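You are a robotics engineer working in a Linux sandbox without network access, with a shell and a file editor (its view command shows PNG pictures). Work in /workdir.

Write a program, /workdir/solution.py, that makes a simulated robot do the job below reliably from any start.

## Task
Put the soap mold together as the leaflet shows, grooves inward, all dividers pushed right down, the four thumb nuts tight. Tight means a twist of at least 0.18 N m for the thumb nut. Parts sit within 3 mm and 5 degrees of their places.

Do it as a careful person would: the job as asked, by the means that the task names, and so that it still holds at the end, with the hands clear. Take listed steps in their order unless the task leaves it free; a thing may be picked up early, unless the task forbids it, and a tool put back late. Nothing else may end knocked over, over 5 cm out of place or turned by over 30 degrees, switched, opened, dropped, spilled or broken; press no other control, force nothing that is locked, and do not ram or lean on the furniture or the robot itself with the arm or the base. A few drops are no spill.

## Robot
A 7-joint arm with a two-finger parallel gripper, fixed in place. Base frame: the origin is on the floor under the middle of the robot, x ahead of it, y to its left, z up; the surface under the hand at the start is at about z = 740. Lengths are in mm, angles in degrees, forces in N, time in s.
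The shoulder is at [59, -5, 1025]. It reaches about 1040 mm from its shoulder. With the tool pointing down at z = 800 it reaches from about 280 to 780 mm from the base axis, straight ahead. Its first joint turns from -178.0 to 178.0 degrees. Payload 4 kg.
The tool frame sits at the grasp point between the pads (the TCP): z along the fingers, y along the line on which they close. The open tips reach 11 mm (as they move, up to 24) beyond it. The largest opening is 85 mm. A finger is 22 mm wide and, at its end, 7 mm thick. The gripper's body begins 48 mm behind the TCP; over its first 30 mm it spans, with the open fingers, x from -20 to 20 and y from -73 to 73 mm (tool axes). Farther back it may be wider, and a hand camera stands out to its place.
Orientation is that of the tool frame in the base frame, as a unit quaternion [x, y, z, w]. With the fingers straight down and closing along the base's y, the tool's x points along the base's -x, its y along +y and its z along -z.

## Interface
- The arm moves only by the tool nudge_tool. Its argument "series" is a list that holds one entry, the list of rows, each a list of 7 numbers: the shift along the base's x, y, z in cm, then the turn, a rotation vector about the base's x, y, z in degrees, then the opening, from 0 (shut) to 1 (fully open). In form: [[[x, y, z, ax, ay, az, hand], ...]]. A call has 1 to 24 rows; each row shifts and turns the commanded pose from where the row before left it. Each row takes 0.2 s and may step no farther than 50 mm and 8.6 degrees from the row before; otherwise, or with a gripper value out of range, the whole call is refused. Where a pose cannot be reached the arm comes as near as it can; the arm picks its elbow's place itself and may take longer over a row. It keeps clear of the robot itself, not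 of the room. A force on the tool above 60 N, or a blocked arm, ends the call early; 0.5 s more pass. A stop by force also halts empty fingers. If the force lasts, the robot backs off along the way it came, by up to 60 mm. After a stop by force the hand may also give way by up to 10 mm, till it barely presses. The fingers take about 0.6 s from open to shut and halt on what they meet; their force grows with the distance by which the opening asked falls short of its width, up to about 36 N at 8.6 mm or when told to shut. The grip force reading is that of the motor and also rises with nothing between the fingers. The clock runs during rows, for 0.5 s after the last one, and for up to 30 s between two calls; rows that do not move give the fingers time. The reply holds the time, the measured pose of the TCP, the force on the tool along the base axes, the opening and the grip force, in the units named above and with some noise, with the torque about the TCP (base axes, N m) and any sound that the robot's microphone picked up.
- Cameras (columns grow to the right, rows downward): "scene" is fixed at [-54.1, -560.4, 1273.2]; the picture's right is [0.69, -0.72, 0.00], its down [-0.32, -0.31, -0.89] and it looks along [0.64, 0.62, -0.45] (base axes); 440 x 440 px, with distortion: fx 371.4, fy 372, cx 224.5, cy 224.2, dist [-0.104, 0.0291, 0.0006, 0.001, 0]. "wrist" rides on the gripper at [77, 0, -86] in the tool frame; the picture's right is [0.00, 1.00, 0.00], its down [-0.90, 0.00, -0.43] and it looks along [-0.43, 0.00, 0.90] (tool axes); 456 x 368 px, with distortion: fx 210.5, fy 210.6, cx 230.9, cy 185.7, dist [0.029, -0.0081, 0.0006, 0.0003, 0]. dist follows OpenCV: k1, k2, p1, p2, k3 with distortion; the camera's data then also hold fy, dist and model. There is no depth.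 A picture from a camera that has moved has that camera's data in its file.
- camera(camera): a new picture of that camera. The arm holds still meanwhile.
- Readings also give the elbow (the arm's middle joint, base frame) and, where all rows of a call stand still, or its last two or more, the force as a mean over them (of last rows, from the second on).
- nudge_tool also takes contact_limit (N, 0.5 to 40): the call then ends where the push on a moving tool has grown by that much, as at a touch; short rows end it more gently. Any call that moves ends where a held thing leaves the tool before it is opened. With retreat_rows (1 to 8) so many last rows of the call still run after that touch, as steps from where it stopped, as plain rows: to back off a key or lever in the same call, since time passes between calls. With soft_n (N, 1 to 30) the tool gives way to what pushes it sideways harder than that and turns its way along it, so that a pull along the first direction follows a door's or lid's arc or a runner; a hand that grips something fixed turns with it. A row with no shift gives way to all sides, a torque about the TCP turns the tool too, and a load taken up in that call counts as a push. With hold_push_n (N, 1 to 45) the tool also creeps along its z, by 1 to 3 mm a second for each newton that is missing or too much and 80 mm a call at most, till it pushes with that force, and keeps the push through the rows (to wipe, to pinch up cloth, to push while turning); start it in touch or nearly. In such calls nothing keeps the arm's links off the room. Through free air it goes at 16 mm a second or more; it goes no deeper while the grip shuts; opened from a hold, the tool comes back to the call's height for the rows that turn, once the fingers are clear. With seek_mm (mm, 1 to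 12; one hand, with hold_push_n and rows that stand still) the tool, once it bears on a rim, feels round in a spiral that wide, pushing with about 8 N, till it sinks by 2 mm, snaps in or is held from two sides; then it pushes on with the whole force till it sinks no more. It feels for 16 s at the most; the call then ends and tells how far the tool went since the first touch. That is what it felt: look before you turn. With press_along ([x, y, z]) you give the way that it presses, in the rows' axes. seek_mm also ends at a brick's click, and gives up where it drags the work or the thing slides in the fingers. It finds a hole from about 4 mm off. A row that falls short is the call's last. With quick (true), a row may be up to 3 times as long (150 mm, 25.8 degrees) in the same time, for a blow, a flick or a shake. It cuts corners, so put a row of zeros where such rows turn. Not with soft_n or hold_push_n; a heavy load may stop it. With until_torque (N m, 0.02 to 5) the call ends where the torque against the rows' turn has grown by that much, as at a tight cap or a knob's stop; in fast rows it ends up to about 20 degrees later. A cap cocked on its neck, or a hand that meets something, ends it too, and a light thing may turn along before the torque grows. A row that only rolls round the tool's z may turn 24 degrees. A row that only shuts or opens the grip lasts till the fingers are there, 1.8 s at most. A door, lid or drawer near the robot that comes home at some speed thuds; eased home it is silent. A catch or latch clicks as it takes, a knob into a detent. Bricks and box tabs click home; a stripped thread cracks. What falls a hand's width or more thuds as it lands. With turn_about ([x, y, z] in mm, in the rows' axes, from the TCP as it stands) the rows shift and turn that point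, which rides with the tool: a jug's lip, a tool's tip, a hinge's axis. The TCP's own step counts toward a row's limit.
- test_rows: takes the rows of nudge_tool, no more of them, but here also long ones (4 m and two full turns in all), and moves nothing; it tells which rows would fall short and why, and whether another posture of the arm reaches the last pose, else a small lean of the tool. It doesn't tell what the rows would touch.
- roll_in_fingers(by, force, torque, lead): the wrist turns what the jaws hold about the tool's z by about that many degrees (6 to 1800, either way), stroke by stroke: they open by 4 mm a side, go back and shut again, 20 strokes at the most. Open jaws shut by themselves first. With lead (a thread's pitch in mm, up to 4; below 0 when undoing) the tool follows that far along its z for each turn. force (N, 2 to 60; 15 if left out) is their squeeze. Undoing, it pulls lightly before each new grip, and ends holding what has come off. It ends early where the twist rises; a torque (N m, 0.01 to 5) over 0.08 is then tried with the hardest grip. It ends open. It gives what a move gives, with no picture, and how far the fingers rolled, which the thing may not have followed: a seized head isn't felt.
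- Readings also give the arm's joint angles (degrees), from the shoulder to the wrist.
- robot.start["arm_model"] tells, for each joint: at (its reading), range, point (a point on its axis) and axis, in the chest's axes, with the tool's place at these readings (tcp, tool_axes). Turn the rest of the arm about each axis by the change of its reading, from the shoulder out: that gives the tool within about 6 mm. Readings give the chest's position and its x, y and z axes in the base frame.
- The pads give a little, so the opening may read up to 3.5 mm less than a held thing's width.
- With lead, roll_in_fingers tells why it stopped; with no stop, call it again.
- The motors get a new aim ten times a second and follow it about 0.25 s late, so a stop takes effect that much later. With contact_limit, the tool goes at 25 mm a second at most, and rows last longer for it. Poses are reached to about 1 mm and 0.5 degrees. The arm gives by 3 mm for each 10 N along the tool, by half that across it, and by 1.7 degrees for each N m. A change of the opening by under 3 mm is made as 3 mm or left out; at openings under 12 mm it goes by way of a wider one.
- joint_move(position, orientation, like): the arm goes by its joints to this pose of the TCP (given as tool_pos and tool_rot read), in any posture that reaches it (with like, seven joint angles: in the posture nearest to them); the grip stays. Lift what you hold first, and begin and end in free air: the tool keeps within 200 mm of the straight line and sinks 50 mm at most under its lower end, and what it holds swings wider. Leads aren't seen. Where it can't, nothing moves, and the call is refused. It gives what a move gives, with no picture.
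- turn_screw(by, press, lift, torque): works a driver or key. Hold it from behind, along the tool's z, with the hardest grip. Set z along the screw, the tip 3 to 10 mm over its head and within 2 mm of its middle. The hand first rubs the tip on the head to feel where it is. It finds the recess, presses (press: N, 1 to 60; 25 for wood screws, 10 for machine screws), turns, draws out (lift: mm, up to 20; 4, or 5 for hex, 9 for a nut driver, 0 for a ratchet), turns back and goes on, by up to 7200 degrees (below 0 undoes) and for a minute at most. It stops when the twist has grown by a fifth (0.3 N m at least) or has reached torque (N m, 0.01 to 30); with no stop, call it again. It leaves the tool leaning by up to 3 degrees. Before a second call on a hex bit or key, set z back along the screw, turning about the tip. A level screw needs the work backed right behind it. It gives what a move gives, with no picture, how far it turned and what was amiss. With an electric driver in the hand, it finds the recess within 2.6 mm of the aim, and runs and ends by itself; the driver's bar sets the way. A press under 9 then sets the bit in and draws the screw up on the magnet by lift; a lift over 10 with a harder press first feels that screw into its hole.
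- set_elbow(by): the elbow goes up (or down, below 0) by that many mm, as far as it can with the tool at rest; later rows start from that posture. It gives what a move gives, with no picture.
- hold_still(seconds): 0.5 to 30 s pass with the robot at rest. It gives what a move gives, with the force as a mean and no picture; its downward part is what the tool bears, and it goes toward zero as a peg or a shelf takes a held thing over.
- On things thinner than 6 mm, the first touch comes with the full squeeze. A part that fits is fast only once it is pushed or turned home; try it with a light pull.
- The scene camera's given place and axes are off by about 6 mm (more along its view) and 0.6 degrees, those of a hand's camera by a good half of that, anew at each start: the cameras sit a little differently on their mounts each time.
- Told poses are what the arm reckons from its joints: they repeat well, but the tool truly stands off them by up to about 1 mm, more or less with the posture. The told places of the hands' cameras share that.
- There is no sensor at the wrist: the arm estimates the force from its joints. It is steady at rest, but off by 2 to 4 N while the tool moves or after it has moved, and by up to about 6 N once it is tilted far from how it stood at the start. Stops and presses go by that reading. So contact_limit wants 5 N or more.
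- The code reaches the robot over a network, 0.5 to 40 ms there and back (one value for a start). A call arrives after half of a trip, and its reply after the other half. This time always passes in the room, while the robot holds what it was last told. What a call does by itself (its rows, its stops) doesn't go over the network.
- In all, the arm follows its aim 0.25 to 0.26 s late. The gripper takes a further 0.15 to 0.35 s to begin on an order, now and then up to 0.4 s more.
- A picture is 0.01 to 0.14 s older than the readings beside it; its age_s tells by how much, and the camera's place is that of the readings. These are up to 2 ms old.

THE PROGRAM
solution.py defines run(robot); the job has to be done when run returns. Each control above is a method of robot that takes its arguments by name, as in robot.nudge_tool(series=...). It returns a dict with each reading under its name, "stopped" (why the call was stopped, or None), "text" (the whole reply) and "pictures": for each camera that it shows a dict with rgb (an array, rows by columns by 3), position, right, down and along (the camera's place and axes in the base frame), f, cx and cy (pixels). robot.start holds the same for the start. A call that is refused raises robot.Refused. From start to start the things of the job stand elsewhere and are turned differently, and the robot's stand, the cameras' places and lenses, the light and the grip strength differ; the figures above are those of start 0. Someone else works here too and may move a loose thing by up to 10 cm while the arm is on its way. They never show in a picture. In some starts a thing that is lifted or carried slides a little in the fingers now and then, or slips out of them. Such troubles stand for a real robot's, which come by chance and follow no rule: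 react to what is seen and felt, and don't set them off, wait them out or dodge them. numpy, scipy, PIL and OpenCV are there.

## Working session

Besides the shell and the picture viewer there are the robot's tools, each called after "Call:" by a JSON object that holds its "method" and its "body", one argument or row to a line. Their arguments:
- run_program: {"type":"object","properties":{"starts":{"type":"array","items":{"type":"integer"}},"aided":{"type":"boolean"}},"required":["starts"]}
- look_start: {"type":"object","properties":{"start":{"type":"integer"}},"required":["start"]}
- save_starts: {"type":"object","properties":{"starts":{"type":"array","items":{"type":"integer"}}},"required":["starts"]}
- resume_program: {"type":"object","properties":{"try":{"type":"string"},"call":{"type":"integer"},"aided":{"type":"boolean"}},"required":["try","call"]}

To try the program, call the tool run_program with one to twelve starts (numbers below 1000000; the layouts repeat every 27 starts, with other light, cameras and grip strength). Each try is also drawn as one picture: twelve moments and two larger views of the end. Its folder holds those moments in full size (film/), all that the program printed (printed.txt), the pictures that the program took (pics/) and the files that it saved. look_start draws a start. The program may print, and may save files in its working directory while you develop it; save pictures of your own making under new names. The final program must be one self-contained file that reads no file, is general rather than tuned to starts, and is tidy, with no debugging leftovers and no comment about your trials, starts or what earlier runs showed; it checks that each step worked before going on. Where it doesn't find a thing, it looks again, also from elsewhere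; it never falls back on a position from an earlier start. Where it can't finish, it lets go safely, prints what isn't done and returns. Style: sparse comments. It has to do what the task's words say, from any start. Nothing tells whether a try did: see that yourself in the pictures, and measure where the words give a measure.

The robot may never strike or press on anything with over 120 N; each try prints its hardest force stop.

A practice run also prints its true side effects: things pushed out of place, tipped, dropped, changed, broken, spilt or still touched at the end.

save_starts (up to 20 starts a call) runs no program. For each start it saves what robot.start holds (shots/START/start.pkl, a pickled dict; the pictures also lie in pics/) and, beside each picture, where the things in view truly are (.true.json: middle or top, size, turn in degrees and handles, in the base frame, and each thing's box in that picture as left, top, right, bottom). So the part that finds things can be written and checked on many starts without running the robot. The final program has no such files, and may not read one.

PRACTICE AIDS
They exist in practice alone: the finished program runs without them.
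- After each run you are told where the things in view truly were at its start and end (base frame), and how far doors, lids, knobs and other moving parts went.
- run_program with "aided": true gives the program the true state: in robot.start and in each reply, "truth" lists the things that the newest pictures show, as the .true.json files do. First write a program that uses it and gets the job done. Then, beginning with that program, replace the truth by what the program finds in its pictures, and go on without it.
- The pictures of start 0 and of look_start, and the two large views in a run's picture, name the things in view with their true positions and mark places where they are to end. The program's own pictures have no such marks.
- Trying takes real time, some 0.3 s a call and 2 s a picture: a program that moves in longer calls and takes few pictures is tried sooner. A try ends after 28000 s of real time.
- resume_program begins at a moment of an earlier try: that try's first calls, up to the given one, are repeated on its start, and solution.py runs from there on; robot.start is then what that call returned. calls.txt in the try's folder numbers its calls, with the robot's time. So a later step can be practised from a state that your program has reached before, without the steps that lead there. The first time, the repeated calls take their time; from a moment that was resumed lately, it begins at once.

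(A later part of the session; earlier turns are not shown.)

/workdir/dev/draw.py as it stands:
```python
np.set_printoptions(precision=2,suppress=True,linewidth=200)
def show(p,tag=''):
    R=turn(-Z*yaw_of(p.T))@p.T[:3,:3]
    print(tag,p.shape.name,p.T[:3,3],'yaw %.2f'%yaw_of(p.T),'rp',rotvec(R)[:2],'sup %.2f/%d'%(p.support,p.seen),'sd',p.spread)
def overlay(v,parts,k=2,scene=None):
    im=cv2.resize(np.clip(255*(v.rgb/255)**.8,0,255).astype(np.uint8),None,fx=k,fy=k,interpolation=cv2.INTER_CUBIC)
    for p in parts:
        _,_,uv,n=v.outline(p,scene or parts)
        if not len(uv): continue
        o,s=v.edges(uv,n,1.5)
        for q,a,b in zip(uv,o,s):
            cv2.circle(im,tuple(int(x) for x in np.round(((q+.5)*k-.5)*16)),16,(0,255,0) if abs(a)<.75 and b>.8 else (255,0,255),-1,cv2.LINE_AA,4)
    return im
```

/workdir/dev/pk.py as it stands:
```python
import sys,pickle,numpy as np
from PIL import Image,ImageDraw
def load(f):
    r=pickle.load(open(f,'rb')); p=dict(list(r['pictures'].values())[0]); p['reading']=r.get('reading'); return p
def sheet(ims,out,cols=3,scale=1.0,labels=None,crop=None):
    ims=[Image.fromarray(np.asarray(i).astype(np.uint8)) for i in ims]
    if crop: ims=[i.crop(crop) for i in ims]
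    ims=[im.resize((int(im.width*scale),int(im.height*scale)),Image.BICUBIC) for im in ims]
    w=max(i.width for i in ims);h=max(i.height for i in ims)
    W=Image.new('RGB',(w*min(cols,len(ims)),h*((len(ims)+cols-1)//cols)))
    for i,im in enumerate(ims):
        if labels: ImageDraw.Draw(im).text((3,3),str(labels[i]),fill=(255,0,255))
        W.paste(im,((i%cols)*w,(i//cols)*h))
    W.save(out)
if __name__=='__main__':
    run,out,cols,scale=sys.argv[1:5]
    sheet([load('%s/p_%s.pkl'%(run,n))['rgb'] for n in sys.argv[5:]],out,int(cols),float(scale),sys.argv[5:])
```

```bash
cd /workdir && show(){ echo "== $1"; awk -v a=$2 -v b=$3 '{t=$1+0} t>=a && t<=b' runs/$1/log.txt | grep -vE ' view |cand ' | cut -c1-170; }; show 042_start51 360 470; show 042_start583 380 500; show 042_start579 380 470
```

```text
== 042_start51
 360   above end [680.6 425.6 749.3] yaw 0.24 rp [0. 0.] sup 0.86/101 | true d [2.6 2.6 0.8] yaw 0 tilt 0
 360   found end [680.5 425.7 749.3] yaw 0.27 rp [0.1 0. ] sup 0.85/416 | true d [2.5 2.6 0.8] yaw 0 tilt 0
 365   gripped [679.5  425.5  786.07] err [ 0.46 -0.12 -0.78] [-0.19  0.24 -0.05] F [0.4, -0.2, 2.4] [0.0, 0.27, -0.22] w 9.9 38.2 
 370    true {'name': 'mold end', 'centre': [639.0, -33.0, 879.0], 'size': [173.0, 10.0, 45.0], 'yaw': 1.0, 'tilt': 0, 'foot_top_z': [856.0, 902.0]} mine [642.44 -32.77 8
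 370   stayed mold [639.5  69.3 749.2] yaw -89.61 rp [0. 0.] sup 0.56/267 | true d [0.5 1.3 0.2] yaw -89 tilt 0 moved [-0.44 -0.72  0.06  0.02  0.04 -0.51]
 375    settle [-1.21 -0.06  0.2  -0.03  0.23 -0.12] slid -1.0 F [-1.   0.   6.6]
 381     feel 45.0 0 -3.3 [-2.  0.] lag [-0.6 -1.2] F [ 1.1 -1.4 -2.8]
 381     feel 45.0 0 -6.0 [-2.  0.] lag [-0.49 -0.31] F [ 1.5 -0.3 -1.5]
 384     feel 45.0 1 -3.3 [2. 0.] lag [-0.33  2.52] F [-1.  -0.3  1.9]
 386     feel 45.0 1 -3.3 [2.8 0.5] lag [-0.58  2.17] F [-3.  -0.6 -0.2]
 389     feel 45.0 1 -3.3 [ 2.8 -0.5] lag [-0.64  1.83] F [-2.   0.1 -0.5]
 391     feel 45.0 1 -3.3 [3.8 0. ] lag [-0.92  1.72] F [-6.8  1.   3.8]
 394     feel 45.0 1 -3.3 [3. 2.] lag [-0.66  1.64] F [-2.7 -1.   0.1]
 396     feel 45.0 1 -3.3 [ 3. -2.] lag [-1.03  2.01] F [-0.2 -0.1  1.1]
 399     feel 45.0 1 -3.3 [4.8 0.5] lag [-0.62  2.01] F [-3.2  1.3  4.9]
 401     feel 45.0 1 -3.3 [ 4.2 -2. ] lag [-0.96  1.94] F [-0.2 -0.8  0.3]
 404     feel 45.0 1 -3.3 [4.2 2. ] lag [-0.38  2.56] F [-1.5 -0.1  2.8]
 406     feel 45.0 1 -3.3 [1. 0.] lag [0.36 2.42] F [1.9 0.5 3.3]
 409     feel 45.0 1 -3.3 [5.8 0. ] lag [-1.11  1.69] F [-2.8  0.2  2.5]
 409    FAILED {'name': 'mold end', 'centre': [639.0, -33.0, 879.0], 'size': [173.0, 10.0, 45.0], 'yaw': 1.0, 'tilt': 0, 'foot_top_z': [856.0, 902.0]} mine [642.44 -32.77
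 410   lies mold [646.3  69.8 750. ] yaw -87.75 rp [6.6 1.6] sup 0.50/178 | true d [-0.6  1.3  0.6] yaw -88 tilt 0
 413   track mold [644.6  70.1 749.3] yaw -87.95 rp [-0.  0.] sup 0.64/1933 | true d [2.6 3.1 0.3] yaw -88 tilt 0 moved [-1.13  4.38  0.15 -0.    0.    1.15]
 413    base base [644.7  69.9 749. ] yaw -88.08 rp [-0.  0.] sup 0.90/516 | true d [2.7 2.9 0. ] yaw -88 tilt 0
 413    high 1.0/0.88 0.4/0.85 0.4/0.89
 423    settle [ 0.57 -0.32  1.12  0.29 -0.24  0.08] slid -2.2 F [-3.7 -2.3 10.6]
 429    true {'name': 'mold end', 'centre': [645.0, -33.0, 878.0], 'size': [173.0, 10.0, 45.0], 'yaw': 2.0, 'tilt': 0, 'foot_top_z': [855.0, 900.0]} mine [647.93 -32.32 8
 429   stayed mold [644.8  68.1 749.1] yaw -88.11 rp [-0.  0.] sup 0.85/327 | true d [2.8 1.1 0.1] yaw -88 tilt 0 moved [ 1.8   0.09  0.04 -0.01  0.02 -0.04]
 434     feel 45.0 1 -3.3 [2. 0.] lag [0.03 0.17] F [ 1.2 -0.9 -1.4]
 434     feel 45.0 1 -6.0 [2. 0.] lag [-0.12 -0.09] F [-0.2 -0.2 -0.9]
 437     feel 45.0 0 -3.3 [-3.  0.] lag [4.23 1.64] F [ 1.9 -1.   3.3]
 439     feel 45.0 0 -3.3 [-3.8  0.5] lag [4.03 1.05] F [ 3.2 -0.5  3.1]
 442     feel 45.0 0 -3.3 [-3.8 -0.5] lag [3.62 1.04] F [2.8 0.5 2.2]
 444     feel 45.0 0 -3.3 [-4.8  0. ] lag [3.33 0.35] F [3.1 0.7 1.8]
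 447     feel 45.0 0 -3.3 [-4.  2.] lag [3.08 1.17] F [1.5 1.5 3.1]
 449     feel 45.0 0 -3.3 [-4. -2.] lag [2.93 0.34] F [4.6 1.8 1.6]
 452     feel 45.0 0 -3.3 [-5.8  0.5] lag [ 2.91 -0.41] F [4.7 0.7 3.3]
 455     feel 45.0 0 -3.3 [-5.2 -2. ] lag [-0.7  -0.89] F [ 5.7  0.4 -1. ]
 455     feel 45.0 0 -6.0 [-5.2 -2. ] lag [-1.05 -0.76] F [ 4.8 -0.6  0. ]
 458     step 33.0 rock 0 lag [-0.65 -0.36] F [ 0.7 -1.   1.3]
 462     sink (0, 0) level 0.3 lag [3.45 5.12] F [ 0.9 -0.8  6.5]
 464     press level 0.2 lag [10.43  9.38] F [-3.5 -0.3 16. ]
== 042_start583
 383   gripped [663.6  450.4  786.72] err [-0.91 -0.15 -0.41] [-0.    0.12  0.03] F [0.8, 1.8, -1.4] [-0.22, 0.09, -0.03] w 10.0 39.5 
 388    true {'name': 'mold end', 'centre': [630.0, -7.0, 878.0], 'size': [173.0, 10.0, 45.0], 'yaw': 1.0, 'tilt': 0, 'foot_top_z': [855.0, 901.0]} mine [631.21  -6.99 87
 388   stayed mold [631.1  96.7 749.1] yaw -89.14 rp [-0.  0.] sup 0.85/326 | true d [1.1 0.7 0.1] yaw -89 tilt 0 moved [-0.18 -0.33  0.01 -0.    0.01 -0.08]
 393    settle [-0.44  0.21 -0.26  0.06  0.22  0.11] slid -0.2 F [-0.6  0.4  7.1]
 399     feel 45.0 0 -3.3 [-2.  0.] lag [ 0.5  -0.09] F [ 0.1  1.3 -1.4]
 399     feel 45.0 0 -6.0 [-2.  0.] lag [-0.26  0.26] F [ 0.2  0.4 -0.3]
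 402     feel 45.0 1 -3.3 [2. 0.] lag [-0.32  2.86] F [-5.2 -0.7  3. ]
 404     feel 45.0 1 -3.3 [2.8 0.5] lag [-0.17  2.32] F [-4.8 -0.3  2.5]
 407     feel 45.0 1 -3.3 [ 2.8 -0.5] lag [-0.12  1.88] F [-4.8  0.7  0.1]
 410     feel 45.0 1 -3.3 [3.8 0. ] lag [-0.54  1.89] F [-4.2 -0.1  1.6]
 412     feel 45.0 1 -3.3 [3. 2.] lag [-0.58  1.93] F [-5.4  0.7  2.4]
 415     feel 45.0 1 -3.3 [ 3. -2.] lag [-0.59  1.94] F [-5.7  0.3  4.8]
 417     feel 45.0 1 -3.3 [4.8 0.5] lag [1.2  2.37] F [1. 0. 2.]
 420     feel 45.0 1 -3.3 [ 4.2 -2. ] lag [0.71 1.28] F [1.8 1.2 1.7]
 420     feel 45.0 1 -6.0 [ 4.2 -2. ] lag [2.51 4.04] F [3.1 1.5 4.4]
 423     feel 45.0 1 -3.3 [4.2 2. ] lag [1.03 3.12] F [-0.3  1.5  3.4]
 425     feel 45.0 1 -3.3 [1. 0.] lag [1.86 2.92] F [0.9 1.7 4.3]
 428     feel 45.0 1 -3.3 [5.8 0. ] lag [-0.56  1.91] F [-3.2  0.2  2.7]
 428    FAILED {'name': 'mold end', 'centre': [630.0, -7.0, 878.0], 'size': [173.0, 10.0, 45.0], 'yaw': 1.0, 'tilt': 0, 'foot_top_z': [855.0, 901.0]} mine [631.21  -6.99 
 430   lies mold [634.   96.8 753. ] yaw -88.20 rp [ 4.6 -1. ] sup 0.61/226 | true d [-2.5  2.5  3.8] yaw -88 tilt 0
 430    HOOKED
 435   lies mold [634.2  97.3 755.1] yaw -88.77 rp [ 5.7 -2.2] sup 0.42/119 | true d [-3.2  3.9  5.8] yaw -88 tilt 0
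 435    HOOKED
 440   lies mold [634.8  97.  750.4] yaw -88.74 rp [4.2 0.3] sup 0.51/232 | true d [-1.4  1.7  1.3] yaw -88 tilt 0
 443   track mold [635.   95.5 749.1] yaw -88.08 rp [-0.   0.1] sup 0.71/1890 | true d [2.1 0.4 0.1] yaw -88 tilt 0 moved [ 1.1   3.59  0.05 -0.04  0.05  0.98]
 443    base base [634.5  95.7 749.1] yaw -88.17 rp [-0.  0.] sup 0.86/401 | true d [1.5 0.7 0.1] yaw -88 tilt 0
 443    high 0.1/0.80 0.4/0.89 -0.1/0.95
 452    settle [-0.2   0.04  0.19  0.2   0.3   0.13] slid -0.4 F [-0.6  1.3 10.6]
 458    true {'name': 'mold end', 'centre': [636.0, -7.0, 878.0], 'size': [173.0, 10.0, 45.0], 'yaw': 2.0, 'tilt': 0, 'foot_top_z': [856.0, 901.0]} mine [636.67  -6.91 87
 458   stayed mold [633.8  95.1 749.1] yaw -88.18 rp [-0.  0.] sup 0.89/297 | true d [0.8 0.1 0.1] yaw -88 tilt 0 moved [ 0.57 -0.69  0.03 -0.03  0.02 -0.01]
 463     feel 45.0 1 -3.3 [2. 0.] lag [-0.49 -0.13] F [-0.1  1.  -1.5]
 464     feel 45.0 1 -6.0 [2. 0.] lag [-0.64  0.38] F [-0.3  1.4 -1.2]
 466     feel 45.0 0 -3.3 [-3.  0.] lag [-0.24 -0.17] F [ 3.8  0.6 -1.9]
 467     feel 45.0 0 -6.0 [-3.  0.] lag [-0.08  0.07] F [ 3.4  0.1 -1.9]
 469     step 33.0 rock 0 lag [0.34 0.84] F [ 0.3  0.3 -1.4]
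 474     sink (0, 0) level 0.0 lag [4.1  3.91] F [-2.1  1.3  4.3]
 475     press level -0.2 lag [10.17  9.46] F [-6.8  1.2 15.5]
 482   track mold [634.8  95.4 749.2] yaw -88.05 rp [-0.1  0.1] sup 0.70/1853 | true d [1.9 0.4 0.2] yaw -88 tilt 0 moved [ 0.28  0.38  0.18 -0.13  0.06  0.12]
 482    base base [634.7  95.7 749.1] yaw -88.10 rp [-0.  0.] sup 0.89/403 | true d [1.7 0.7 0.1] yaw -88 tilt 0
 482    high 0.5/0.62 0.4/0.89 0.6/0.88 -0.1/0.93
 482    facing 0.56
 482 === seat 4 long divider call 282 [28.6, 25.1, 12.5, 113.8, -3.3, 17.3, -7.2]
 488   near long divider [ 665.6 -104.4  750.5] yaw 0.24 rp [0.2 0.1] sup 0.82/378 | true d [ 0.7 -0.5  2. ] yaw 0 tilt 0 1.0
 488   slid long divider [ 665.6 -104.4  750.5] yaw 0.24 rp [0.2 0.1] sup 0.82/378 | true d [ 0.7 -0.5  2. ] yaw 0 tilt 0
 488   level long divider [ 665.6 -104.5  748.9] yaw 0.22 rp [0. 0.] sup 0.91/381 | true d [ 0.6 -0.6  0.4] yaw 0 tilt 0 0.3
 488   plan [ 0.    0.   36.16  0.    0.    0.  ] 20.0
 492   above long divider [ 666.5 -104.6  748.9] yaw 0.10 rp [0.1 0. ] sup 0.97/217 | true d [ 1.6 -0.7  0.4] yaw 0 tilt 0
 492   found long divider [ 666.  -104.6  748.5] yaw 0.11 rp [0.1 0. ] sup 0.94/598 | true d [ 1.  -0.7  0. ] yaw 0 tilt 0
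 497   gripped [ 665.9  -104.5   784.72] err [-0.07  0.19  0.05] [ 0.13  0.11 -0.11] F [-0.8, 0.4, -0.8] [0.0, -0.06, -0.02] w 4.1 36.6 
== 042_start579
 382   above long divider [524.2 -48.5 748.8] yaw 0.19 rp [-0.1 -0. ] sup 0.92/223 | true d [0.1 0.5 0.3] yaw 0 tilt 0
 382   found long divider [524.  -48.5 748.7] yaw 0.21 rp [-0. -0.] sup 0.89/605 | true d [0.  0.5 0.2] yaw 0 tilt 0
 386   gripped [524.1  -48.3  784.28] err [ 0.06  0.19 -0.57] [-0.09  0.01  0.02] F [0.3, -1.2, 0.3] [0.12, 0.05, -0.05] w 4.1 23.7 
 392    true {'name': 'long divider', 'centre': [466.0, 190.0, 879.0], 'size': [226.0, 4.0, 45.0], 'yaw': 90.0, 'tilt': 0, 'foot_top_z': [856.0, 901.0]} mine [466.28 190.
 392   stayed mold [558.2 190.2 749.1] yaw -89.64 rp [-0.  0.] sup 0.80/324 | true d [0.2 1.2 0.1] yaw -90 tilt 0 moved [-0.45 -0.51  0.02 -0.02  0.01 -0.01]
 396    settle [-0.85  0.09  0.49  0.24 -0.07  0.16] slid -1.1 F [-3.5 -1.7 12.9]
 403     feel 45.0 0 -3.3 [-1.5  0. ] lag [0.27 0.54] F [ 0.7 -2.1  0.2]
 404     feel 45.0 0 -6.0 [-1.5  0. ] lag [-0.61 -0.18] F [ 0.5  0.3 -0.7]
 406     feel 45.0 1 -3.3 [1.5 0. ] lag [-0.25  2.46] F [-0.5 -3.9  2.6]
 409     feel 45.0 1 -3.3 [2.3 0.5] lag [-0.88  2.5 ] F [ 0.6 -5.6  2.4]
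 412     feel 45.0 1 -3.3 [ 2.3 -0.5] lag [-0.86  2.48] F [-1.  -3.5  1.8]
 414     feel 45.0 1 -3.3 [3.3 0. ] lag [-0.92  2.74] F [ 0.  -6.3  1.2]
 417     feel 45.0 1 -3.3 [2.5 2. ] lag [-0.8   2.22] F [ 0.6 -5.2 -0.2]
 419     feel 45.0 1 -3.3 [ 2.5 -2. ] lag [-0.93  2.76] F [ 0.7 -5.2  1.6]
 422     feel 45.0 1 -3.3 [4.3 0.5] lag [-0.92  2.14] F [ 0.9 -7.9  1.8]
 424     feel 45.0 1 -3.3 [ 3.7 -2. ] lag [-0.27  2.29] F [-0.5 -5.9  1.9]
 427     feel 45.0 1 -3.3 [3.7 2. ] lag [-0.79  2.01] F [-0.3 -6.1  2.1]
 429     feel 45.0 1 -3.3 [0.5 0. ] lag [0.45 1.35] F [ 1.7 -2.4  0.9]
 430     feel 45.0 1 -6.0 [0.5 0. ] lag [1.17 2.83] F [ 1.6 -2.5  3. ]
 432     feel 45.0 1 -3.3 [5.3 0. ] lag [-1.04  1.85] F [ 0.9 -9.4  1.9]
 432    FAILED {'name': 'long divider', 'centre': [466.0, 190.0, 879.0], 'size': [226.0, 4.0, 45.0], 'yaw': 90.0, 'tilt': 0, 'foot_top_z': [856.0, 901.0]} mine [466.28 19
 434   lies mold [557.7 191.6 749.2] yaw -89.59 rp [ 0.4 -0.1] sup 0.67/371 | true d [-0.6  1.6  0.2] yaw -90 tilt 0
 439   track mold [559.2 191.6 749.2] yaw -89.55 rp [-0. -0.] sup 0.74/2068 | true d [1.2 1.6 0.2] yaw -90 tilt 0 moved [-1.83  0.43  0.08 -0.04 -0.01  0.09]
 439    base base [558.8 191.2 749. ] yaw -89.71 rp [-0.  0.] sup 0.78/459 | true d [ 0.8  1.2 -0. ] yaw -90 tilt 0
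 439    high 0.1/0.81 -0.1/0.83 -0.2/0.77 0.1/0.84 -1.0/0.79
 445    true {'name': 'long divider', 'centre': [467.0, 191.0, 878.0], 'size': [226.0, 4.0, 45.0], 'yaw': 91.0, 'tilt': 0, 'foot_top_z': [855.0, 901.0]} mine [467.11 191.
 445   stayed mold [557.9 191.4 749. ] yaw -89.73 rp [-0.  0.] sup 0.86/379 | true d [-0.1  1.4 -0. ] yaw -90 tilt 0 moved [-0.23 -0.9   0.02 -0.02  0.01 -0.02]
 449    settle [ 0.4  -0.18  0.06 -0.3   0.15 -0.39] slid -1.1 F [-2.5 -1.3 12.8]
 456     feel 45.0 1 -3.3 [1.5 0. ] lag [0.18 0.22] F [ 0.7 -0.4 -0.6]
 457     feel 45.0 1 -6.0 [1.5 0. ] lag [-0.79  0.37] F [0.5 0.  0.3]
 459     feel 45.0 0 -3.3 [-2.5  0. ] lag [-0.36  0.76] F [-0.1  0.5 -0.6]
 460     feel 45.0 0 -6.0 [-2.5  0. ] lag [-0.44  0.84] F [-0.2 -0.6  0.1]
 462     step 33.0 rock 0 lag [-1.04  0.24] F [ 1.   0.1 -0.6]
 466     sink (0, 0) level -0.0 lag [3.36 4.64] F [-2.7 -1.8  8.7]
 467     press level -0.0 lag [10.15  9.85] F [-6.1 -3.6 20.3]
```

```bash
cd /workdir && cat dev/vw.py dev/dbg.py | head -150; grep -n "def scanned" -A32 src/*.py; grep -l HOOKED runs/*/log.txt
```

```text
import sys,pickle,cv2,glob
sys.path.insert(0,'/workdir/dev')
from pk import sheet
# vw.py cols scale run:n,n,n ...
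ims=[];lab=[]
for a in sys.argv[3:]:
    r,ns=a.split(':');r=glob.glob('/workdir/runs/*'+r)[0]
    for n in ns.split(','): ims.append(cv2.imdecode(pickle.load(open('%s/v%03d.pkl'%(r,int(n)),'rb'))['jpg'],1));lab.append(r.split('/')[-1]+' '+n)
sheet(ims,'/workdir/v/a.png',int(sys.argv[1]),float(sys.argv[2]),lab)

import pickle,time,traceback
cv2.setNumThreads(1)
np.set_printoptions(precision=2,suppress=True,linewidth=250)
KNOWN={'time_s','tool_pos','tool_rot','contact_force','mean force','ft_torque','grip_width','gripper_force','joint angles','elbow','chest position','chest axes','fingers rolled','strokes','stopped','sound','','taken','stops so far',"joints allow a turn about the tool's z of"}
SPY=[None];LOGF=[None]
class Spy:
    def __init__(s,robot): s.r=robot;s.start=robot.start;s.calls=0;s.t=robot.start['time_s'];s.truth=robot.start.get('truth');s.n=0;s.Refused=robot.Refused;SPY[0]=s
    def __getattr__(s,k):
        f=getattr(s.r,k)
        def g(**kw):
            r=f(**kw);s.calls+=1;s.t=r.get('time_s',s.t)
            if k=='camera': s.truth=r.get('truth')
            if r.get('sound'): log('   SOUND',r['sound'])
            if r.get('stopped') and 'contact_limit' not in kw: log('   STOP',r['stopped'])
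            for l in r.get('text','').split('\n'):
                if l.split(':')[0].strip() not in KNOWN and not l.startswith('stopped'): log('   TEXT',l)
            return r
        return g
def log(*a):
    if SPY[0] is None:
        if LOGF[0]: print(*a)
        return
    if LOGF[0] is None: LOGF[0]=open('log.txt','w')
    print('%4d'%SPY[0].t,*a,file=LOGF[0],flush=True)
def keep_view(v):
    s=SPY[0];s.n+=1
    pickle.dump(dict(jpg=cv2.imencode('.png',v.rgb.astype(np.uint8))[1],hand=v.hand,mount=v.mount.copy(),focal=v.focal,centre=v.centre,dist=v.dist,gripper=v.gripper.boxes,white=getattr(v,'soft').mean((0,1))/v.rgb.mean((0,1)),carried=[(p.shape.name,p.T) for p in v.carried],truth=s.truth,call=s.calls),open('v%03d.pkl'%s.n,'wb'))
    log('      view',s.n,'call',s.calls)
SH={'mold base':BASE,'grooved side':SIDE,'mold end':END,'long divider':LONG,'cross divider':CROSS,'clamp batten':BATTEN,'thumb nut':NUT}
def describe(p):
    R=turn(-Z*yaw_of(p.T))@p.T[:3,:3];s='%s %s yaw %.2f rp %s sup %.2f/%d'%(p.shape.name,np.round(p.T[:3,3],1),yaw_of(p.T),np.round(rotvec(R)[:2],1),p.support,p.seen)
    tr=[t for t in (SPY[0] and SPY[0].truth or []) if SH.get(t['name']) is p.shape or (t['name']=='mold base' and p.shape.name=='mold')]
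    if tr:
        c=apply(p.T,(0,0,44 if p.shape.name in('mold','base') else p.shape.height/2));t=min(tr,key=lambda t:norm(c-t['centre']))
        s+=' | true d %s yaw %d tilt %d'%(np.round(c-t['centre'],1),t['yaw'],t['tilt'])
    return s
def show(p,tag=''): print(tag,describe(p))
def rep(a,tag,goal=None):
    r=a.reading
    e='' if goal is None else 'err %s %s'%(a.T[:3,3]-goal[:3,3],rotvec(a.T[:3,:3]@goal[:3,:3].T))
    log(tag,a.T[:3,3],e,'F',r['contact_force'],r['ft_torque'],'w',r['grip_width'],r['gripper_force'],r['stopped'] or '')
def truth_parts(tr):
    out=[]
    for t in tr:
        if t['name'] in SH:
            s=SH[t['name']];c=t['centre']
            out.append(Part(s,flat(c[0],c[1],t['foot_top_z'][0] if t['tilt']==0 else c[2]-s.height/2,t['yaw']+(90 if s is BATTEN else 0))))
    return out
def truth_of(name,p):
    tr=[t for t in (SPY[0].truth or []) if t['name']==name]
    return min(tr,key=lambda t:norm(np.array(t['centre'])-p)) if tr else None
SHAPES={s.name:s for s in (BOARD,BASE,SIDE,END,LONG,CROSS,BATTEN,NUT)}
def keep_job(j,tag):
    P=lambda p:None if p is None else (p.shape.name,p.T,p.slack)
    pickle.dump(dict(homes={k.name:v for k,v in j.homes.items()},span=j.span,board=j.board,white=j.white,origin=j.origin,full_grip=j.full_grip,base=P(j.base),held=P(j.held),grip=j.grip,loose=[P(p) for p in j.loose],seats=[P(s.part) for s in j.seats],mount=j.arm.mount,aimed=j.arm.aimed,asked=j.arm.asked,call=SPY[0].calls),open('job_%s.pkl'%tag,'wb'))
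def load_job(j,d):
    def P(x):
        if x is None: return None
        p=Part(SHAPES[x[0]],np.array(x[1]));p.slack=x[2];return p
    j.board,j.base,j.held=d['board'],P(d['base']),P(d['held']);j.white,j.origin,j.full_grip=d['white'],d['origin'],d['full_grip'];j.grip=d['grip'];j.loose=[P(x) for x in d['loose']];j.surveys=1;j.span=d.get('span');j.homes={SHAPES[k]:v for k,v in d.get('homes',{}).items()}
    for s,x in zip(j.seats,d['seats']): s.part=P(x)
    j.arm.mount,j.arm.aimed,j.arm.asked=d['mount'],d['aimed'],d['asked'];SPY[0].calls=d['call']
TRUE_NAME={v:k for k,v in SH.items()}
VERBOSE=False
src/30_search.py:312:def scanned(part, views, scene, reach=8.0, swing=2.0):
src/30_search.py-313-    """The pose, among level shifts and turns about a part's, that puts most of its edges on the pictures' edges."""
src/30_search.py-314-    shifts = np.arange(-reach, reach + 0.1, 0.8)
src/30_search.py-315-    moves = np.array(list(product(shifts, shifts, np.arange(-swing, swing + 0.1, 0.4))), np.float32)
src/30_search.py-316-    score = -1e-3 * np.abs(moves).sum(1)
src/30_search.py-317-    for view in views:
src/30_search.py-318-        points, _, uv, normal = view.outline(part, scene)
src/30_search.py-319-        if len(points):
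src/30_search.py-320-            rates = np.array([((view.project(apply(part.T @ flat(x, y, 0, yaw), points))[0] - uv) * normal).sum(1)
src/30_search.py-321-                              for x, y, yaw in np.eye(3)], np.float32)
src/30_search.py-322-            steps, _, strength = view.profiles(uv, normal, 2.5 * reach)
src/30_search.py-323-            edge = gaussian_filter1d(np.clip(strength - 0.6, 0, 1.5), 1.6, axis=1)
src/30_search.py-324-            at = np.clip(2 * (moves @ rates - steps[0]) + 0.5, 0, len(steps) - 1).astype(np.int32)
src/30_search.py-325-            score += edge[np.arange(len(uv)), at].sum(1)
src/30_search.py-326-    x, y, yaw = moves[score.argmax()]
src/30_search.py-327-    return part.T @ flat(x, y, 0, yaw)
src/30_search.py-328-
src/30_search.py-329-
src/30_search.py-330-def mold_guesses(mold, views, area, count):
src/30_search.py-331-    """Poses in the area at which the views best show the edges on the base's top and on the walls' tops."""
src/30_search.py-332-    shape, yaws = mold.shape, yaw_of(mold.T) + np.arange(-60, 61, 2)
src/30_search.py-333-    plans = {z: Plan(views, BASE, BOARD_Z + z, area) for z in (BASE_H, BASE_H + WALL_H)}
src/30_search.py-334-    lying = np.abs(shape.tangents[:, 2]) < 0.1
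src/30_search.py-335-    scores = np.zeros((len(yaws), *plans[BASE_H].size), np.float32)
src/30_search.py-336-    for (i, yaw), (z, plan) in product(enumerate(yaws), plans.items()):
src/30_search.py-337-        R, chosen = turn(Z * yaw)[:2].T, lying & (np.abs(shape.points[:, 2] - z) < 0.5)
src/30_search.py-338-        scores[i] += plan.matches(shape.points[chosen] @ R, shape.tangents[chosen] @ R)
src/30_search.py-339-    return [flat(*xy, BOARD_Z, yaws[scores[(..., *cell)].argmax()])
src/30_search.py-340-            for cell, xy in plans[BASE_H].peaks(scores.max(0), count, 1, 10)]
src/30_search.py-341-
src/30_search.py-342-
src/30_search.py-343-def slid(part, views, scene):
src/30_search.py-344-    """The best fit of a long part among places along its length, where its flanks fit equally well."""
runs/033_start507/log.txt
runs/042_start57/log.txt
runs/042_start583/log.txt
```

```bash
cd /workdir && cat src/00_head.py src/20_vision.py
```

```text
"""Assembles the soap mold: sides, ends, long dividers, cross dividers, battens, thumb nuts.

Parts are found with the wrist camera by fitting their edge models. Lengths are in mm, angles in
degrees, poses are 4 x 4 matrices in the base frame.
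"""
from collections import Counter, namedtuple
from contextlib import suppress
from copy import copy
from itertools import islice, product

import cv2
import numpy as np
from numpy.linalg import inv
from scipy.ndimage import gaussian_filter1d
from scipy.optimize import linprog
from scipy.spatial.transform import Rotation

X, Y, Z = np.eye(3)


def turn(vector):
    return Rotation.from_rotvec(np.asarray(vector, float), degrees=True).as_matrix()


def rotvec(R):
    return Rotation.from_matrix(R[:3, :3]).as_rotvec(degrees=True)


def pose(p=(0, 0, 0), R=np.eye(3)):
    T = np.eye(4)
    T[:3, :3], T[:3, 3] = R, p
    return T


def flat(x, y, z, yaw=0.0):
    return pose((x, y, z), turn(Z * yaw))


def apply(T, points):
    return np.asarray(points, float) @ T[:3, :3].T + T[:3, 3]


def shifted(T, by):
    return pose(T[:3, 3] + by, T[:3, :3])


def heading(v):
    return float(np.degrees(np.arctan2(v[1], v[0])))


def yaw_of(T):
    return heading(T[:3, 0])


def tilt_of(T):
    return float(np.degrees(np.arccos(np.clip(T[2, 2], -1, 1))))


def wrap(angle):
    return (angle + 180) % 360 - 180


def norm(v):
    return float(np.linalg.norm(v))


def unit(v):
    return v / np.maximum(np.linalg.norm(v, axis=-1, keepdims=True), 1e-9)


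# ---------------------------------------------------------------- edge fitting

VIEW_ERROR = np.array([0.3, 0.3, 0.3, 0.05, 0.05, 0.05])
FIXED = np.zeros(6)


def tip_length(opening):
    """How far the fingertips reach beyond the TCP at this opening."""
    return float(np.interp(opening, [0, 20, 40, 60, 85], [24.3, 23.6, 21.8, 18.4, 11.0]))


def gripper_shape(opening):
    s, y, tip = Shape('gripper', 0, 0, 0), opening / 2, tip_length(opening)
    for side in (-1, 1):
        s.box(-13.5, 13.5, *sorted((side * (y - 1.5), side * (y + 11))), -50, tip + 2)
        s.box(-13.5, 13.5, *sorted((side * (y - 1.5), side * (y + 19))), -50, tip - 12)
        s.box(-22, 22, *sorted((side * (y - 6), side * 85)), -100, tip - 36)
    s.box(-22, 22, -55, 55, -120, -46)
    return s


class Part:
    def __init__(self, shape, T):
        self.shape, self.T = shape, T
        self.support, self.seen, self.merit, self.slack = 0.0, 0, 0.0, FIXED


class View:
    """A wrist picture, taken with the hand at `hand` and the camera at `mount` on the hand."""

    def __init__(self, picture, hand, opening, mount):
        self.hand, self.mount, self.carried = hand, mount, []
        self.focal = np.array([picture['f'], picture.get('fy', picture['f'])])
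        self.centre = np.array([picture['cx'], picture['cy']])
        self.dist = np.array(picture.get('dist', np.zeros(5)), float)
        self.rgb = np.asarray(picture['rgb'], np.float32)
        self.gripper = gripper_shape(opening)
        self.soft = cv2.GaussianBlur(self.rgb, (3, 3), 0.6)
        self.novel = np.ones(self.rgb.shape[:2], np.float32)

    @property
    def eye(self):
        return self.hand @ self.mount

    def project(self, points):
        """Pixels of these points, and which of them lie in the picture."""
        c = apply(inv(self.eye), points)
        depth = np.maximum(c[..., 2], 1.0)
        x, y = np.clip(c[..., 0] / depth, -1.5, 1.5), np.clip(c[..., 1] / depth, -1.5, 1.5)
        k1, k2, p1, p2, k3 = self.dist
        r = x * x + y * y
        g = 1 + r * (k1 + r * (k2 + r * k3))
        uv = np.stack([x * g + 2 * p1 * x * y + p2 * (r + 2 * x * x),
                       y * g + p1 * (r + 2 * y * y) + 2 * p2 * x * y], -1) * self.focal + self.centre
        size = np.array(self.rgb.shape[1::-1])
        return uv, (c[..., 2] > 25) & (uv > 4).all(-1) & (uv < size - 5).all(-1)

    def hidden(self, points, parts):
        eye, out = self.eye[:3, 3], np.zeros(len(points), bool)
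        if not len(points):
            return out
        for shape, T in [(p.shape, p.T) for p in parts + self.carried] + [(self.gripper, self.hand)]:
            start, ends = (eye - T[:3, 3]) @ T[:3, :3], (points - T[:3, 3]) @ T[:3, :3]
            low, high = shape.boxes[:, 0] + 0.1, shape.boxes[:, 1] - 0.1
            if ((np.maximum(start, ends.max(0)) < low.min(0)) | (np.minimum(start, ends.min(0)) > high.max(0))).any():
                continue
            ray = (ends - start + 1e-9).T[:, None]
            a, b = (low - start).T[..., None] / ray, (high - start).T[..., None] / ray
            enter, leave = np.minimum(a, b).max(0), np.maximum(a, b).min(0)
            out |= ((enter < leave) & (enter < 1) & (leave > 0)).any(0)
        return out

    def colours(self, points, parts):
        """The colours at those of the points that are in sight."""
        uv, seen = self.project(points)
        u, v = np.round(uv[seen & ~self.hidden(points, parts)]).astype(int).T
        return self.soft[v, u]

    def outline(self, part, scene):
        """The part's visible edge points: own coordinates, directions, pixels and pixel normals."""
        s, eye = part.shape, apply(inv(part.T), self.eye[:3, 3])
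        points, tangents = [s.points], [s.tangents]
        for x, y, radius, z0, z1 in s.barrels:
            across = np.cross(unit(np.array([x - eye[0], y - eye[1], 0])), Z) * radius
            axis = np.linspace((x, y, z0), (x, y, z1), 6)
            points += [axis - across, axis + across]
            tangents += [np.tile(Z, (12, 1))]
        points, tangents = np.vstack(points), np.vstack(tangents)
        world = apply(part.T, points)
        uv, keep = self.project(world)
        keep[keep] = ~self.hidden(world[keep], [part] + [p for p in scene if p is not part])
        points, tangents, uv = points[keep], tangents[keep], uv[keep]
        along = self.project(apply(part.T, points + 0.2 * tangents))[0] - uv
        keep = np.linalg.norm(along, axis=1) > 0.03
        return points[keep], tangents[keep], uv[keep], unit(along[keep])[:, ::-1] * [1, -1]

    def explain(self, scene):
        """Marks the pixels whose edges belong to these parts."""
        self.novel = np.ones_like(self.novel)
        for part in scene:
            for uv, normal in zip(*self.outline(part, scene)[2:]):
                ends = np.round(uv + np.outer((-2, 2), (normal[1], -normal[0]))).astype(np.int32)
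                cv2.polylines(self.novel, [ends], False, 0, 5)

    def profiles(self, uv, normal, reach):
        """Half-pixel steps along each pixel's normal, the colour's slope there, and the strength of its peaks."""
        steps = np.arange(-reach - 2, reach + 2.01, 0.5)
        along = normal[:, ::-1] * [-1, 1]
        profile = 0
        for side in (-1, 0, 1):
            at = (uv + side * along)[:, None] + normal[:, None] * steps[:, None]
            profile = profile + cv2.remap(self.rgb, at.astype(np.float32), None, cv2.INTER_CUBIC,
                                          borderMode=cv2.BORDER_REPLICATE) / 3
        slope = 2 * np.linalg.norm(gaussian_filter1d(profile, 1.3, axis=1, order=1, mode='nearest'), axis=2)
        peak = (slope >= np.roll(slope, 1, 1)) & (slope > np.roll(slope, -1, 1)) & (np.abs(steps) <= reach)
        return steps, slope, slope * peak / (3 + 0.02 * profile.mean(2))

    def edges(self, uv, normal, reach):
        """Offset and strength of the colour edge nearest to each pixel along its normal."""
        steps, slope, strength = self.profiles(uv, normal, reach)
        merit = np.minimum(slope, 30) * (strength > 0) * np.exp(-(steps / reach) ** 2)
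        i, k = np.clip(merit.argmax(1), 1, len(steps) - 2), np.arange(len(uv))
        a, b, c = slope[k, i - 1], slope[k, i], slope[k, i + 1]
        return steps[i] + 0.25 * np.clip((a - c) / np.minimum(a - 2 * b + c, -1e-6), -1, 1), strength[k, i]


def crowded(uv, normal):
    """Edge points that lie too near to a parallel edge to be told from it."""
    d = uv[:, None] - uv[None]
    across = np.abs((d * normal[:, None]).sum(2))
    return ((across > 0.5) & (across < 2.8) & ((d ** 2).sum(2) < 36) & (np.abs(normal @ normal.T) > 0.98)).any(1)


def twist(x):
    return pose(x[:3], turn(x[3:]))


def untwist(T):
    return np.r_[T[:3, 3], rotvec(T)]


def lever(gradient, points):
    return np.c_[gradient, np.radians(np.cross(points, gradient))]


def fit(views, parts, slack, scene=(), reaches=(6, 4, 2.5, 2, 1.5, 1.5), view_error=VIEW_ERROR, mount_error=FIXED):
    """Moves the parts (and the views, a little) until the model edges lie on the pictures' edges.

    slack holds the deviations to expect of a part along and about its own axes. With mount_error
    the camera's mount, which all views share, is corrected as well.
    """
    scene = list(parts) + [p for p in scene if p not in parts]
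    n, m = len(parts), len(views)
    sigma = np.r_[np.broadcast_to(slack, (n, 6)).ravel(), np.tile(view_error, m), mount_error] + 1e-4
    first, told, mount = [p.T for p in parts], [v.hand for v in views], views[0].mount
    told_mount = mount.copy()
    for reach in reaches:
        found = []
        for j, view in enumerate(views):
            for i, part in enumerate(parts):
                points, tangents, uv, normal = view.outline(part, scene)
                if len(points):
                    offset, strength = view.edges(uv, normal, reach)
                    found.append((i, j, points, np.abs(tangents).argmax(1), normal, uv + normal * offset[:, None],
                                  np.where(crowded(uv, normal), 0.1, 1), strength))
        for _ in range(3):
            state = np.concatenate([untwist(inv(a) @ p.T) for a, p in zip(first, parts)]
                                   + [untwist(inv(a) @ v.hand) for a, v in zip(told, views)]
                                   + [untwist(inv(told_mount) @ mount)])
            H, g = np.diag(sigma ** -2), state / sigma ** 2
            seen, good = np.zeros((n, 3)), np.zeros((n, 3))
            for i, j, points, axis, normal, edge, weight, strength in found:
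                view, T = views[j], parts[i].T
                world = apply(T, points)
                miss = ((view.project(world)[0] - edge) * normal).sum(1)
                c = apply(inv(view.eye), world)
                slope = np.c_[normal, -(normal * c[:, :2]).sum(1) / c[:, 2]] * view.focal[0] / c[:, 2:]
                out = slope @ view.eye[:3, :3].T
                J = np.c_[lever(out @ T[:3, :3], points),
                          -lever(out @ view.hand[:3, :3], apply(inv(view.hand), world)), -lever(slope, c)]
                w = weight * np.clip(strength - 0.6, 0, 1.5) / (1 + (miss / max(0.3, reach / 4)) ** 2) ** 2 / 0.24
                at = np.r_[6 * i:6 * i + 6, 6 * (n + j):6 * (n + j) + 6, 6 * (n + m):6 * (n + m) + 6]
                H[np.ix_(at, at)] += J.T @ (J * w[:, None])
                g[at] += J.T @ (w * miss)
                seen[i] += np.bincount(axis, weight, 3)
                good[i] += np.bincount(axis, weight * (np.abs(miss) < 0.75) * (strength > 0.8), 3)
            step = -np.linalg.solve(H, g).reshape(-1, 6)
            mount[:] = mount @ twist(step[-1])
            for part, x in zip(parts, step):
                part.T = part.T @ twist(x)
            for view, x in zip(views, step[n:]):
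                view.hand = view.hand @ twist(x)
    for i, part in enumerate(parts):
        share = np.sqrt(seen[i]) + 1e-6
        part.seen = int(seen[i].sum())
        part.support = float((good[i] / share).sum() / share.sum())
```

```bash
cd /workdir && cat dev/env.py; cat > /tmp/scan.py <<'EOF'
import glob,pickle,re
for d in sorted(glob.glob('runs/02[2-6]_*')+glob.glob('runs/033_start507')):
    for f in sorted(glob.glob(d+'/v[0-9]*.pkl')):
        v=pickle.load(open(f,'rb'))
        for t in v.get('truth') or []:
            if t['name']=='mold base' and (t['tilt']>0 or t['foot_top_z'][0]>750.5): print(f,t, [c[0] for c in v['carried']])
EOF
timeout 500 python3 /tmp/scan.py | cut -c1-220 | head -30; grep -n -B3 HOOKED runs/033_start507/log.txt | cut -c1-200; grep -n -B2 HOOKED runs/042_start583/log.txt | cut -c1-200; grep -h "lies" runs/02[5-9]*/log.txt runs/030*/log.txt 2>/dev/null | cut -c1-200 | head -40
```

```text
import glob,sys,os,json
os.chdir('/workdir');sys.path.insert(0,'dev')
for f in sorted(glob.glob(''+os.environ.get('SRC','src')+'/[0-8]*.py'))+['dev/dbg.py','dev/draw.py']: exec(compile(open(f).read(),f,'exec'))
from pk import sheet
from PIL import Image
BYNAME={s.name:s for s in (BASE,SIDE,END,LONG,CROSS,BATTEN,NUT)}
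def loadv(run,n,mount=None):
    d=pickle.load(open('%s/v%03d.pkl'%(run,n),'rb'))
    v=View(dict(rgb=cv2.imdecode(d['jpg'],1),f=d['focal'][0],fy=d['focal'][1],cx=d['centre'][0],cy=d['centre'][1],dist=d['dist']),d['hand'],85,d['mount'] if mount is None else mount)
    v.gripper.boxes=d['gripper'];v.carried=[Part(BYNAME[k],T) for k,T in d['carried']];v.soft*=d.get('white',1);v.truth=d['truth'];return v
runs/022_start4/v020.pkl {'name': 'mold base', 'centre': [515.0, 140.0, 882.0], 'size': [300.0, 204.0, 88.0], 'yaw': 14.0, 'tilt': 32, 'foot_top_z': [758.0, 1006.0]} ['side']
runs/022_start6/v032.pkl {'name': 'mold base', 'centre': [613.0, 159.0, 890.0], 'size': [300.0, 204.0, 88.0], 'yaw': -167.0, 'tilt': 22, 'foot_top_z': [784.0, 996.0]} ['side']
runs/022_start6/v033.pkl {'name': 'mold base', 'centre': [605.0, 79.0, 870.0], 'size': [300.0, 204.0, 88.0], 'yaw': -174.0, 'tilt': 32, 'foot_top_z': [749.0, 990.0]} ['side']
259- 430    FAILED {'name': 'mold end', 'centre': [628.0, 196.0, 878.0], 'size': [173.0, 10.0, 45.0], 'yaw': 0.0, 'tilt': 179, 'foot_top_z': [855.0, 901.0]} mine [628.66 196.34 878.71]
260- 432       view 55 call 260
261- 432   lies mold [632.4  92.6 759.5] yaw -89.62 rp [ 3.2 -0.4] sup 0.78/154 | true d [-1.1 -1.1 10.4] yaw -89 tilt 0
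262: 432    HOOKED
282- 430       view 50 call 246
283- 430   lies mold [634.   96.8 753. ] yaw -88.20 rp [ 4.6 -1. ] sup 0.61/226 | true d [-2.5  2.5  3.8] yaw -88 tilt 0
284: 430    HOOKED
285- 435       view 51 call 249
286- 435   lies mold [634.2  97.3 755.1] yaw -88.77 rp [ 5.7 -2.2] sup 0.42/119 | true d [-3.2  3.9  5.8] yaw -88 tilt 0
287: 435    HOOKED
 354   lies mold [560.8  97.5 760.9] yaw -90.44 rp [6.3 0.2] sup 0.84/190 | true d [-1.   0.4 -1.4] yaw -91 tilt 7
 358   lies mold [560.6  97.6 747.7] yaw -91.09 rp [-0.7 -0.2] sup 0.82/227 | true d [-0.9 -0.3 -1.3] yaw -91 tilt 0
```

```bash
cd /workdir && grep -l "tilt 7" runs/02[5-9]*/log.txt runs/030*/log.txt; for f in $(grep -l "lies.*tilt 7" runs/0[23]*/log.txt); do echo $f; grep -B2 -A4 "lies.*tilt 7" $f | cut -c1-170; done; ls runs/042_start57/job_* | head -20; ls runs/042_start583/job_* runs/033_start507/job_* | head -30; grep -n "def merged" -A16 src/*.py; grep -B1 " lies " runs/03[178]*/log.txt runs/042*/log.txt | grep view | cut -c1-80
```

```text
runs/029_start28/log.txt
runs/030_start28/log.txt
runs/030_start28/log.txt
 354       view 1 call 88
 354   lies mold [560.8  97.5 760.9] yaw -90.44 rp [6.3 0.2] sup 0.84/190 | true d [-1.   0.4 -1.4] yaw -91 tilt 7
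 354       view 2 call 89
 354 STAYED False [-2.3  1.4 -9.8] [('mold b', [557.0, 97.0, 806.0], 7), ('groove', [467.0, 98.0, 791.0], 7), ('groove', [643.0, 94.0, 879.0], 7)]
 358       view 3 call 92
 358   lies mold [560.6  97.6 747.7] yaw -91.09 rp [-0.7 -0.2] sup 0.82/227 | true d [-0.9 -0.3 -1.3] yaw -91 tilt 0
runs/042_start57/job_0_32.pkl
runs/042_start57/job_10_796.pkl
runs/042_start57/job_10_802.pkl
runs/042_start57/job_11_1108.pkl
runs/042_start57/job_11_855.pkl
runs/042_start57/job_12_1138.pkl
runs/042_start57/job_12_923.pkl
runs/042_start57/job_13_1165.pkl
runs/042_start57/job_13_984.pkl
runs/042_start57/job_14_1049.pkl
runs/042_start57/job_14_1190.pkl
runs/042_start57/job_1_74.pkl
runs/042_start57/job_2_161.pkl
runs/042_start57/job_2_253.pkl
runs/042_start57/job_2_281.pkl
runs/042_start57/job_2_309.pkl
runs/042_start57/job_2_326.pkl
runs/042_start57/job_2_356.pkl
runs/042_start57/job_2_379.pkl
runs/042_start57/job_2_414.pkl
runs/033_start507/job_0_28.pkl
runs/033_start507/job_10_643.pkl
runs/033_start507/job_10_654.pkl
runs/033_start507/job_11_710.pkl
runs/033_start507/job_1_70.pkl
runs/033_start507/job_2_145.pkl
runs/033_start507/job_2_156.pkl
runs/033_start507/job_3_299.pkl
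runs/033_start507/job_3_310.pkl
runs/033_start507/job_4_407.pkl
runs/033_start507/job_5_442.pkl
runs/033_start507/job_6_477.pkl
runs/033_start507/job_7_512.pkl
runs/033_start507/job_8_547.pkl
runs/033_start507/job_9_582.pkl
runs/042_start583/job_0_32.pkl
runs/042_start583/job_10_504.pkl
runs/042_start583/job_11_562.pkl
runs/042_start583/job_11_858.pkl
runs/042_start583/job_12_657.pkl
runs/042_start583/job_12_883.pkl
runs/042_start583/job_13_734.pkl
runs/042_start583/job_13_914.pkl
runs/042_start583/job_14_798.pkl
runs/042_start583/job_14_938.pkl
runs/042_start583/job_1_74.pkl
runs/042_start583/job_2_176.pkl
runs/042_start583/job_3_211.pkl
runs/042_start583/job_4_282.pkl
runs/042_start583/job_5_317.pkl
src/30_search.py:393:def merged(parts):
src/30_search.py-394-    """One rigid part, in the frame of the first, for parts that stand square to it."""
src/30_search.py-395-    whole = Shape('mold', 300.0, 204.0, STUD_TOP)
src/30_search.py-396-    for part in parts:
src/30_search.py-397-        T, s = inv(parts[0].T) @ part.T, part.shape
src/30_search.py-398-        whole.add(apply(T, s.points), s.tangents @ T[:3, :3].T)
src/30_search.py-399-        whole.barrels += [(*apply(T, (x, y, 0))[:2], r, z0 + T[2, 3], z1 + T[2, 3]) for x, y, r, z0, z1 in s.barrels]
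src/30_search.py-400-        boxes = np.sort(apply(T, s.boxes), axis=1)
src/30_search.py-401-        whole.boxes = np.r_[whole.boxes, boxes + [[0.3], [-0.3]]]
src/30_search.py-402-    return Part(whole, parts[0].T)
runs/031_start35/log.txt- 447       view 64 call 302
runs/031_start35/log.txt- 569       view 74 call 384
runs/031_start35/log.txt- 670       view 84 call 448
runs/031_start41/log.txt- 270       view 37 call 170
runs/037_start508/log.txt- 530       view 62 call 330
runs/037_start508/log.txt- 861       view 106 call 509
runs/037_start508/log.txt- 924       view 110 call 557
runs/037_start508/log.txt- 988       view 114 call 605
runs/037_start508/log.txt-1052       view 118 call 653
runs/037_start522/log.txt- 307       view 46 call 189
runs/038_start556/log.txt- 533       view 62 call 335
runs/042_start51/log.txt- 410       view 47 call 236
runs/042_start57/log.txt- 357       view 41 call 196
runs/042_start57/log.txt- 411       view 45 call 225
runs/042_start57/log.txt- 416       view 46 call 228
runs/042_start57/log.txt- 421       view 47 call 231
runs/042_start578/log.txt- 380       view 44 call 211
runs/042_start579/log.txt- 434       view 49 call 256
runs/042_start583/log.txt- 430       view 50 call 246
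runs/042_start583/log.txt- 435       view 51 call 249
runs/042_start583/log.txt- 440       view 52 call 252
```

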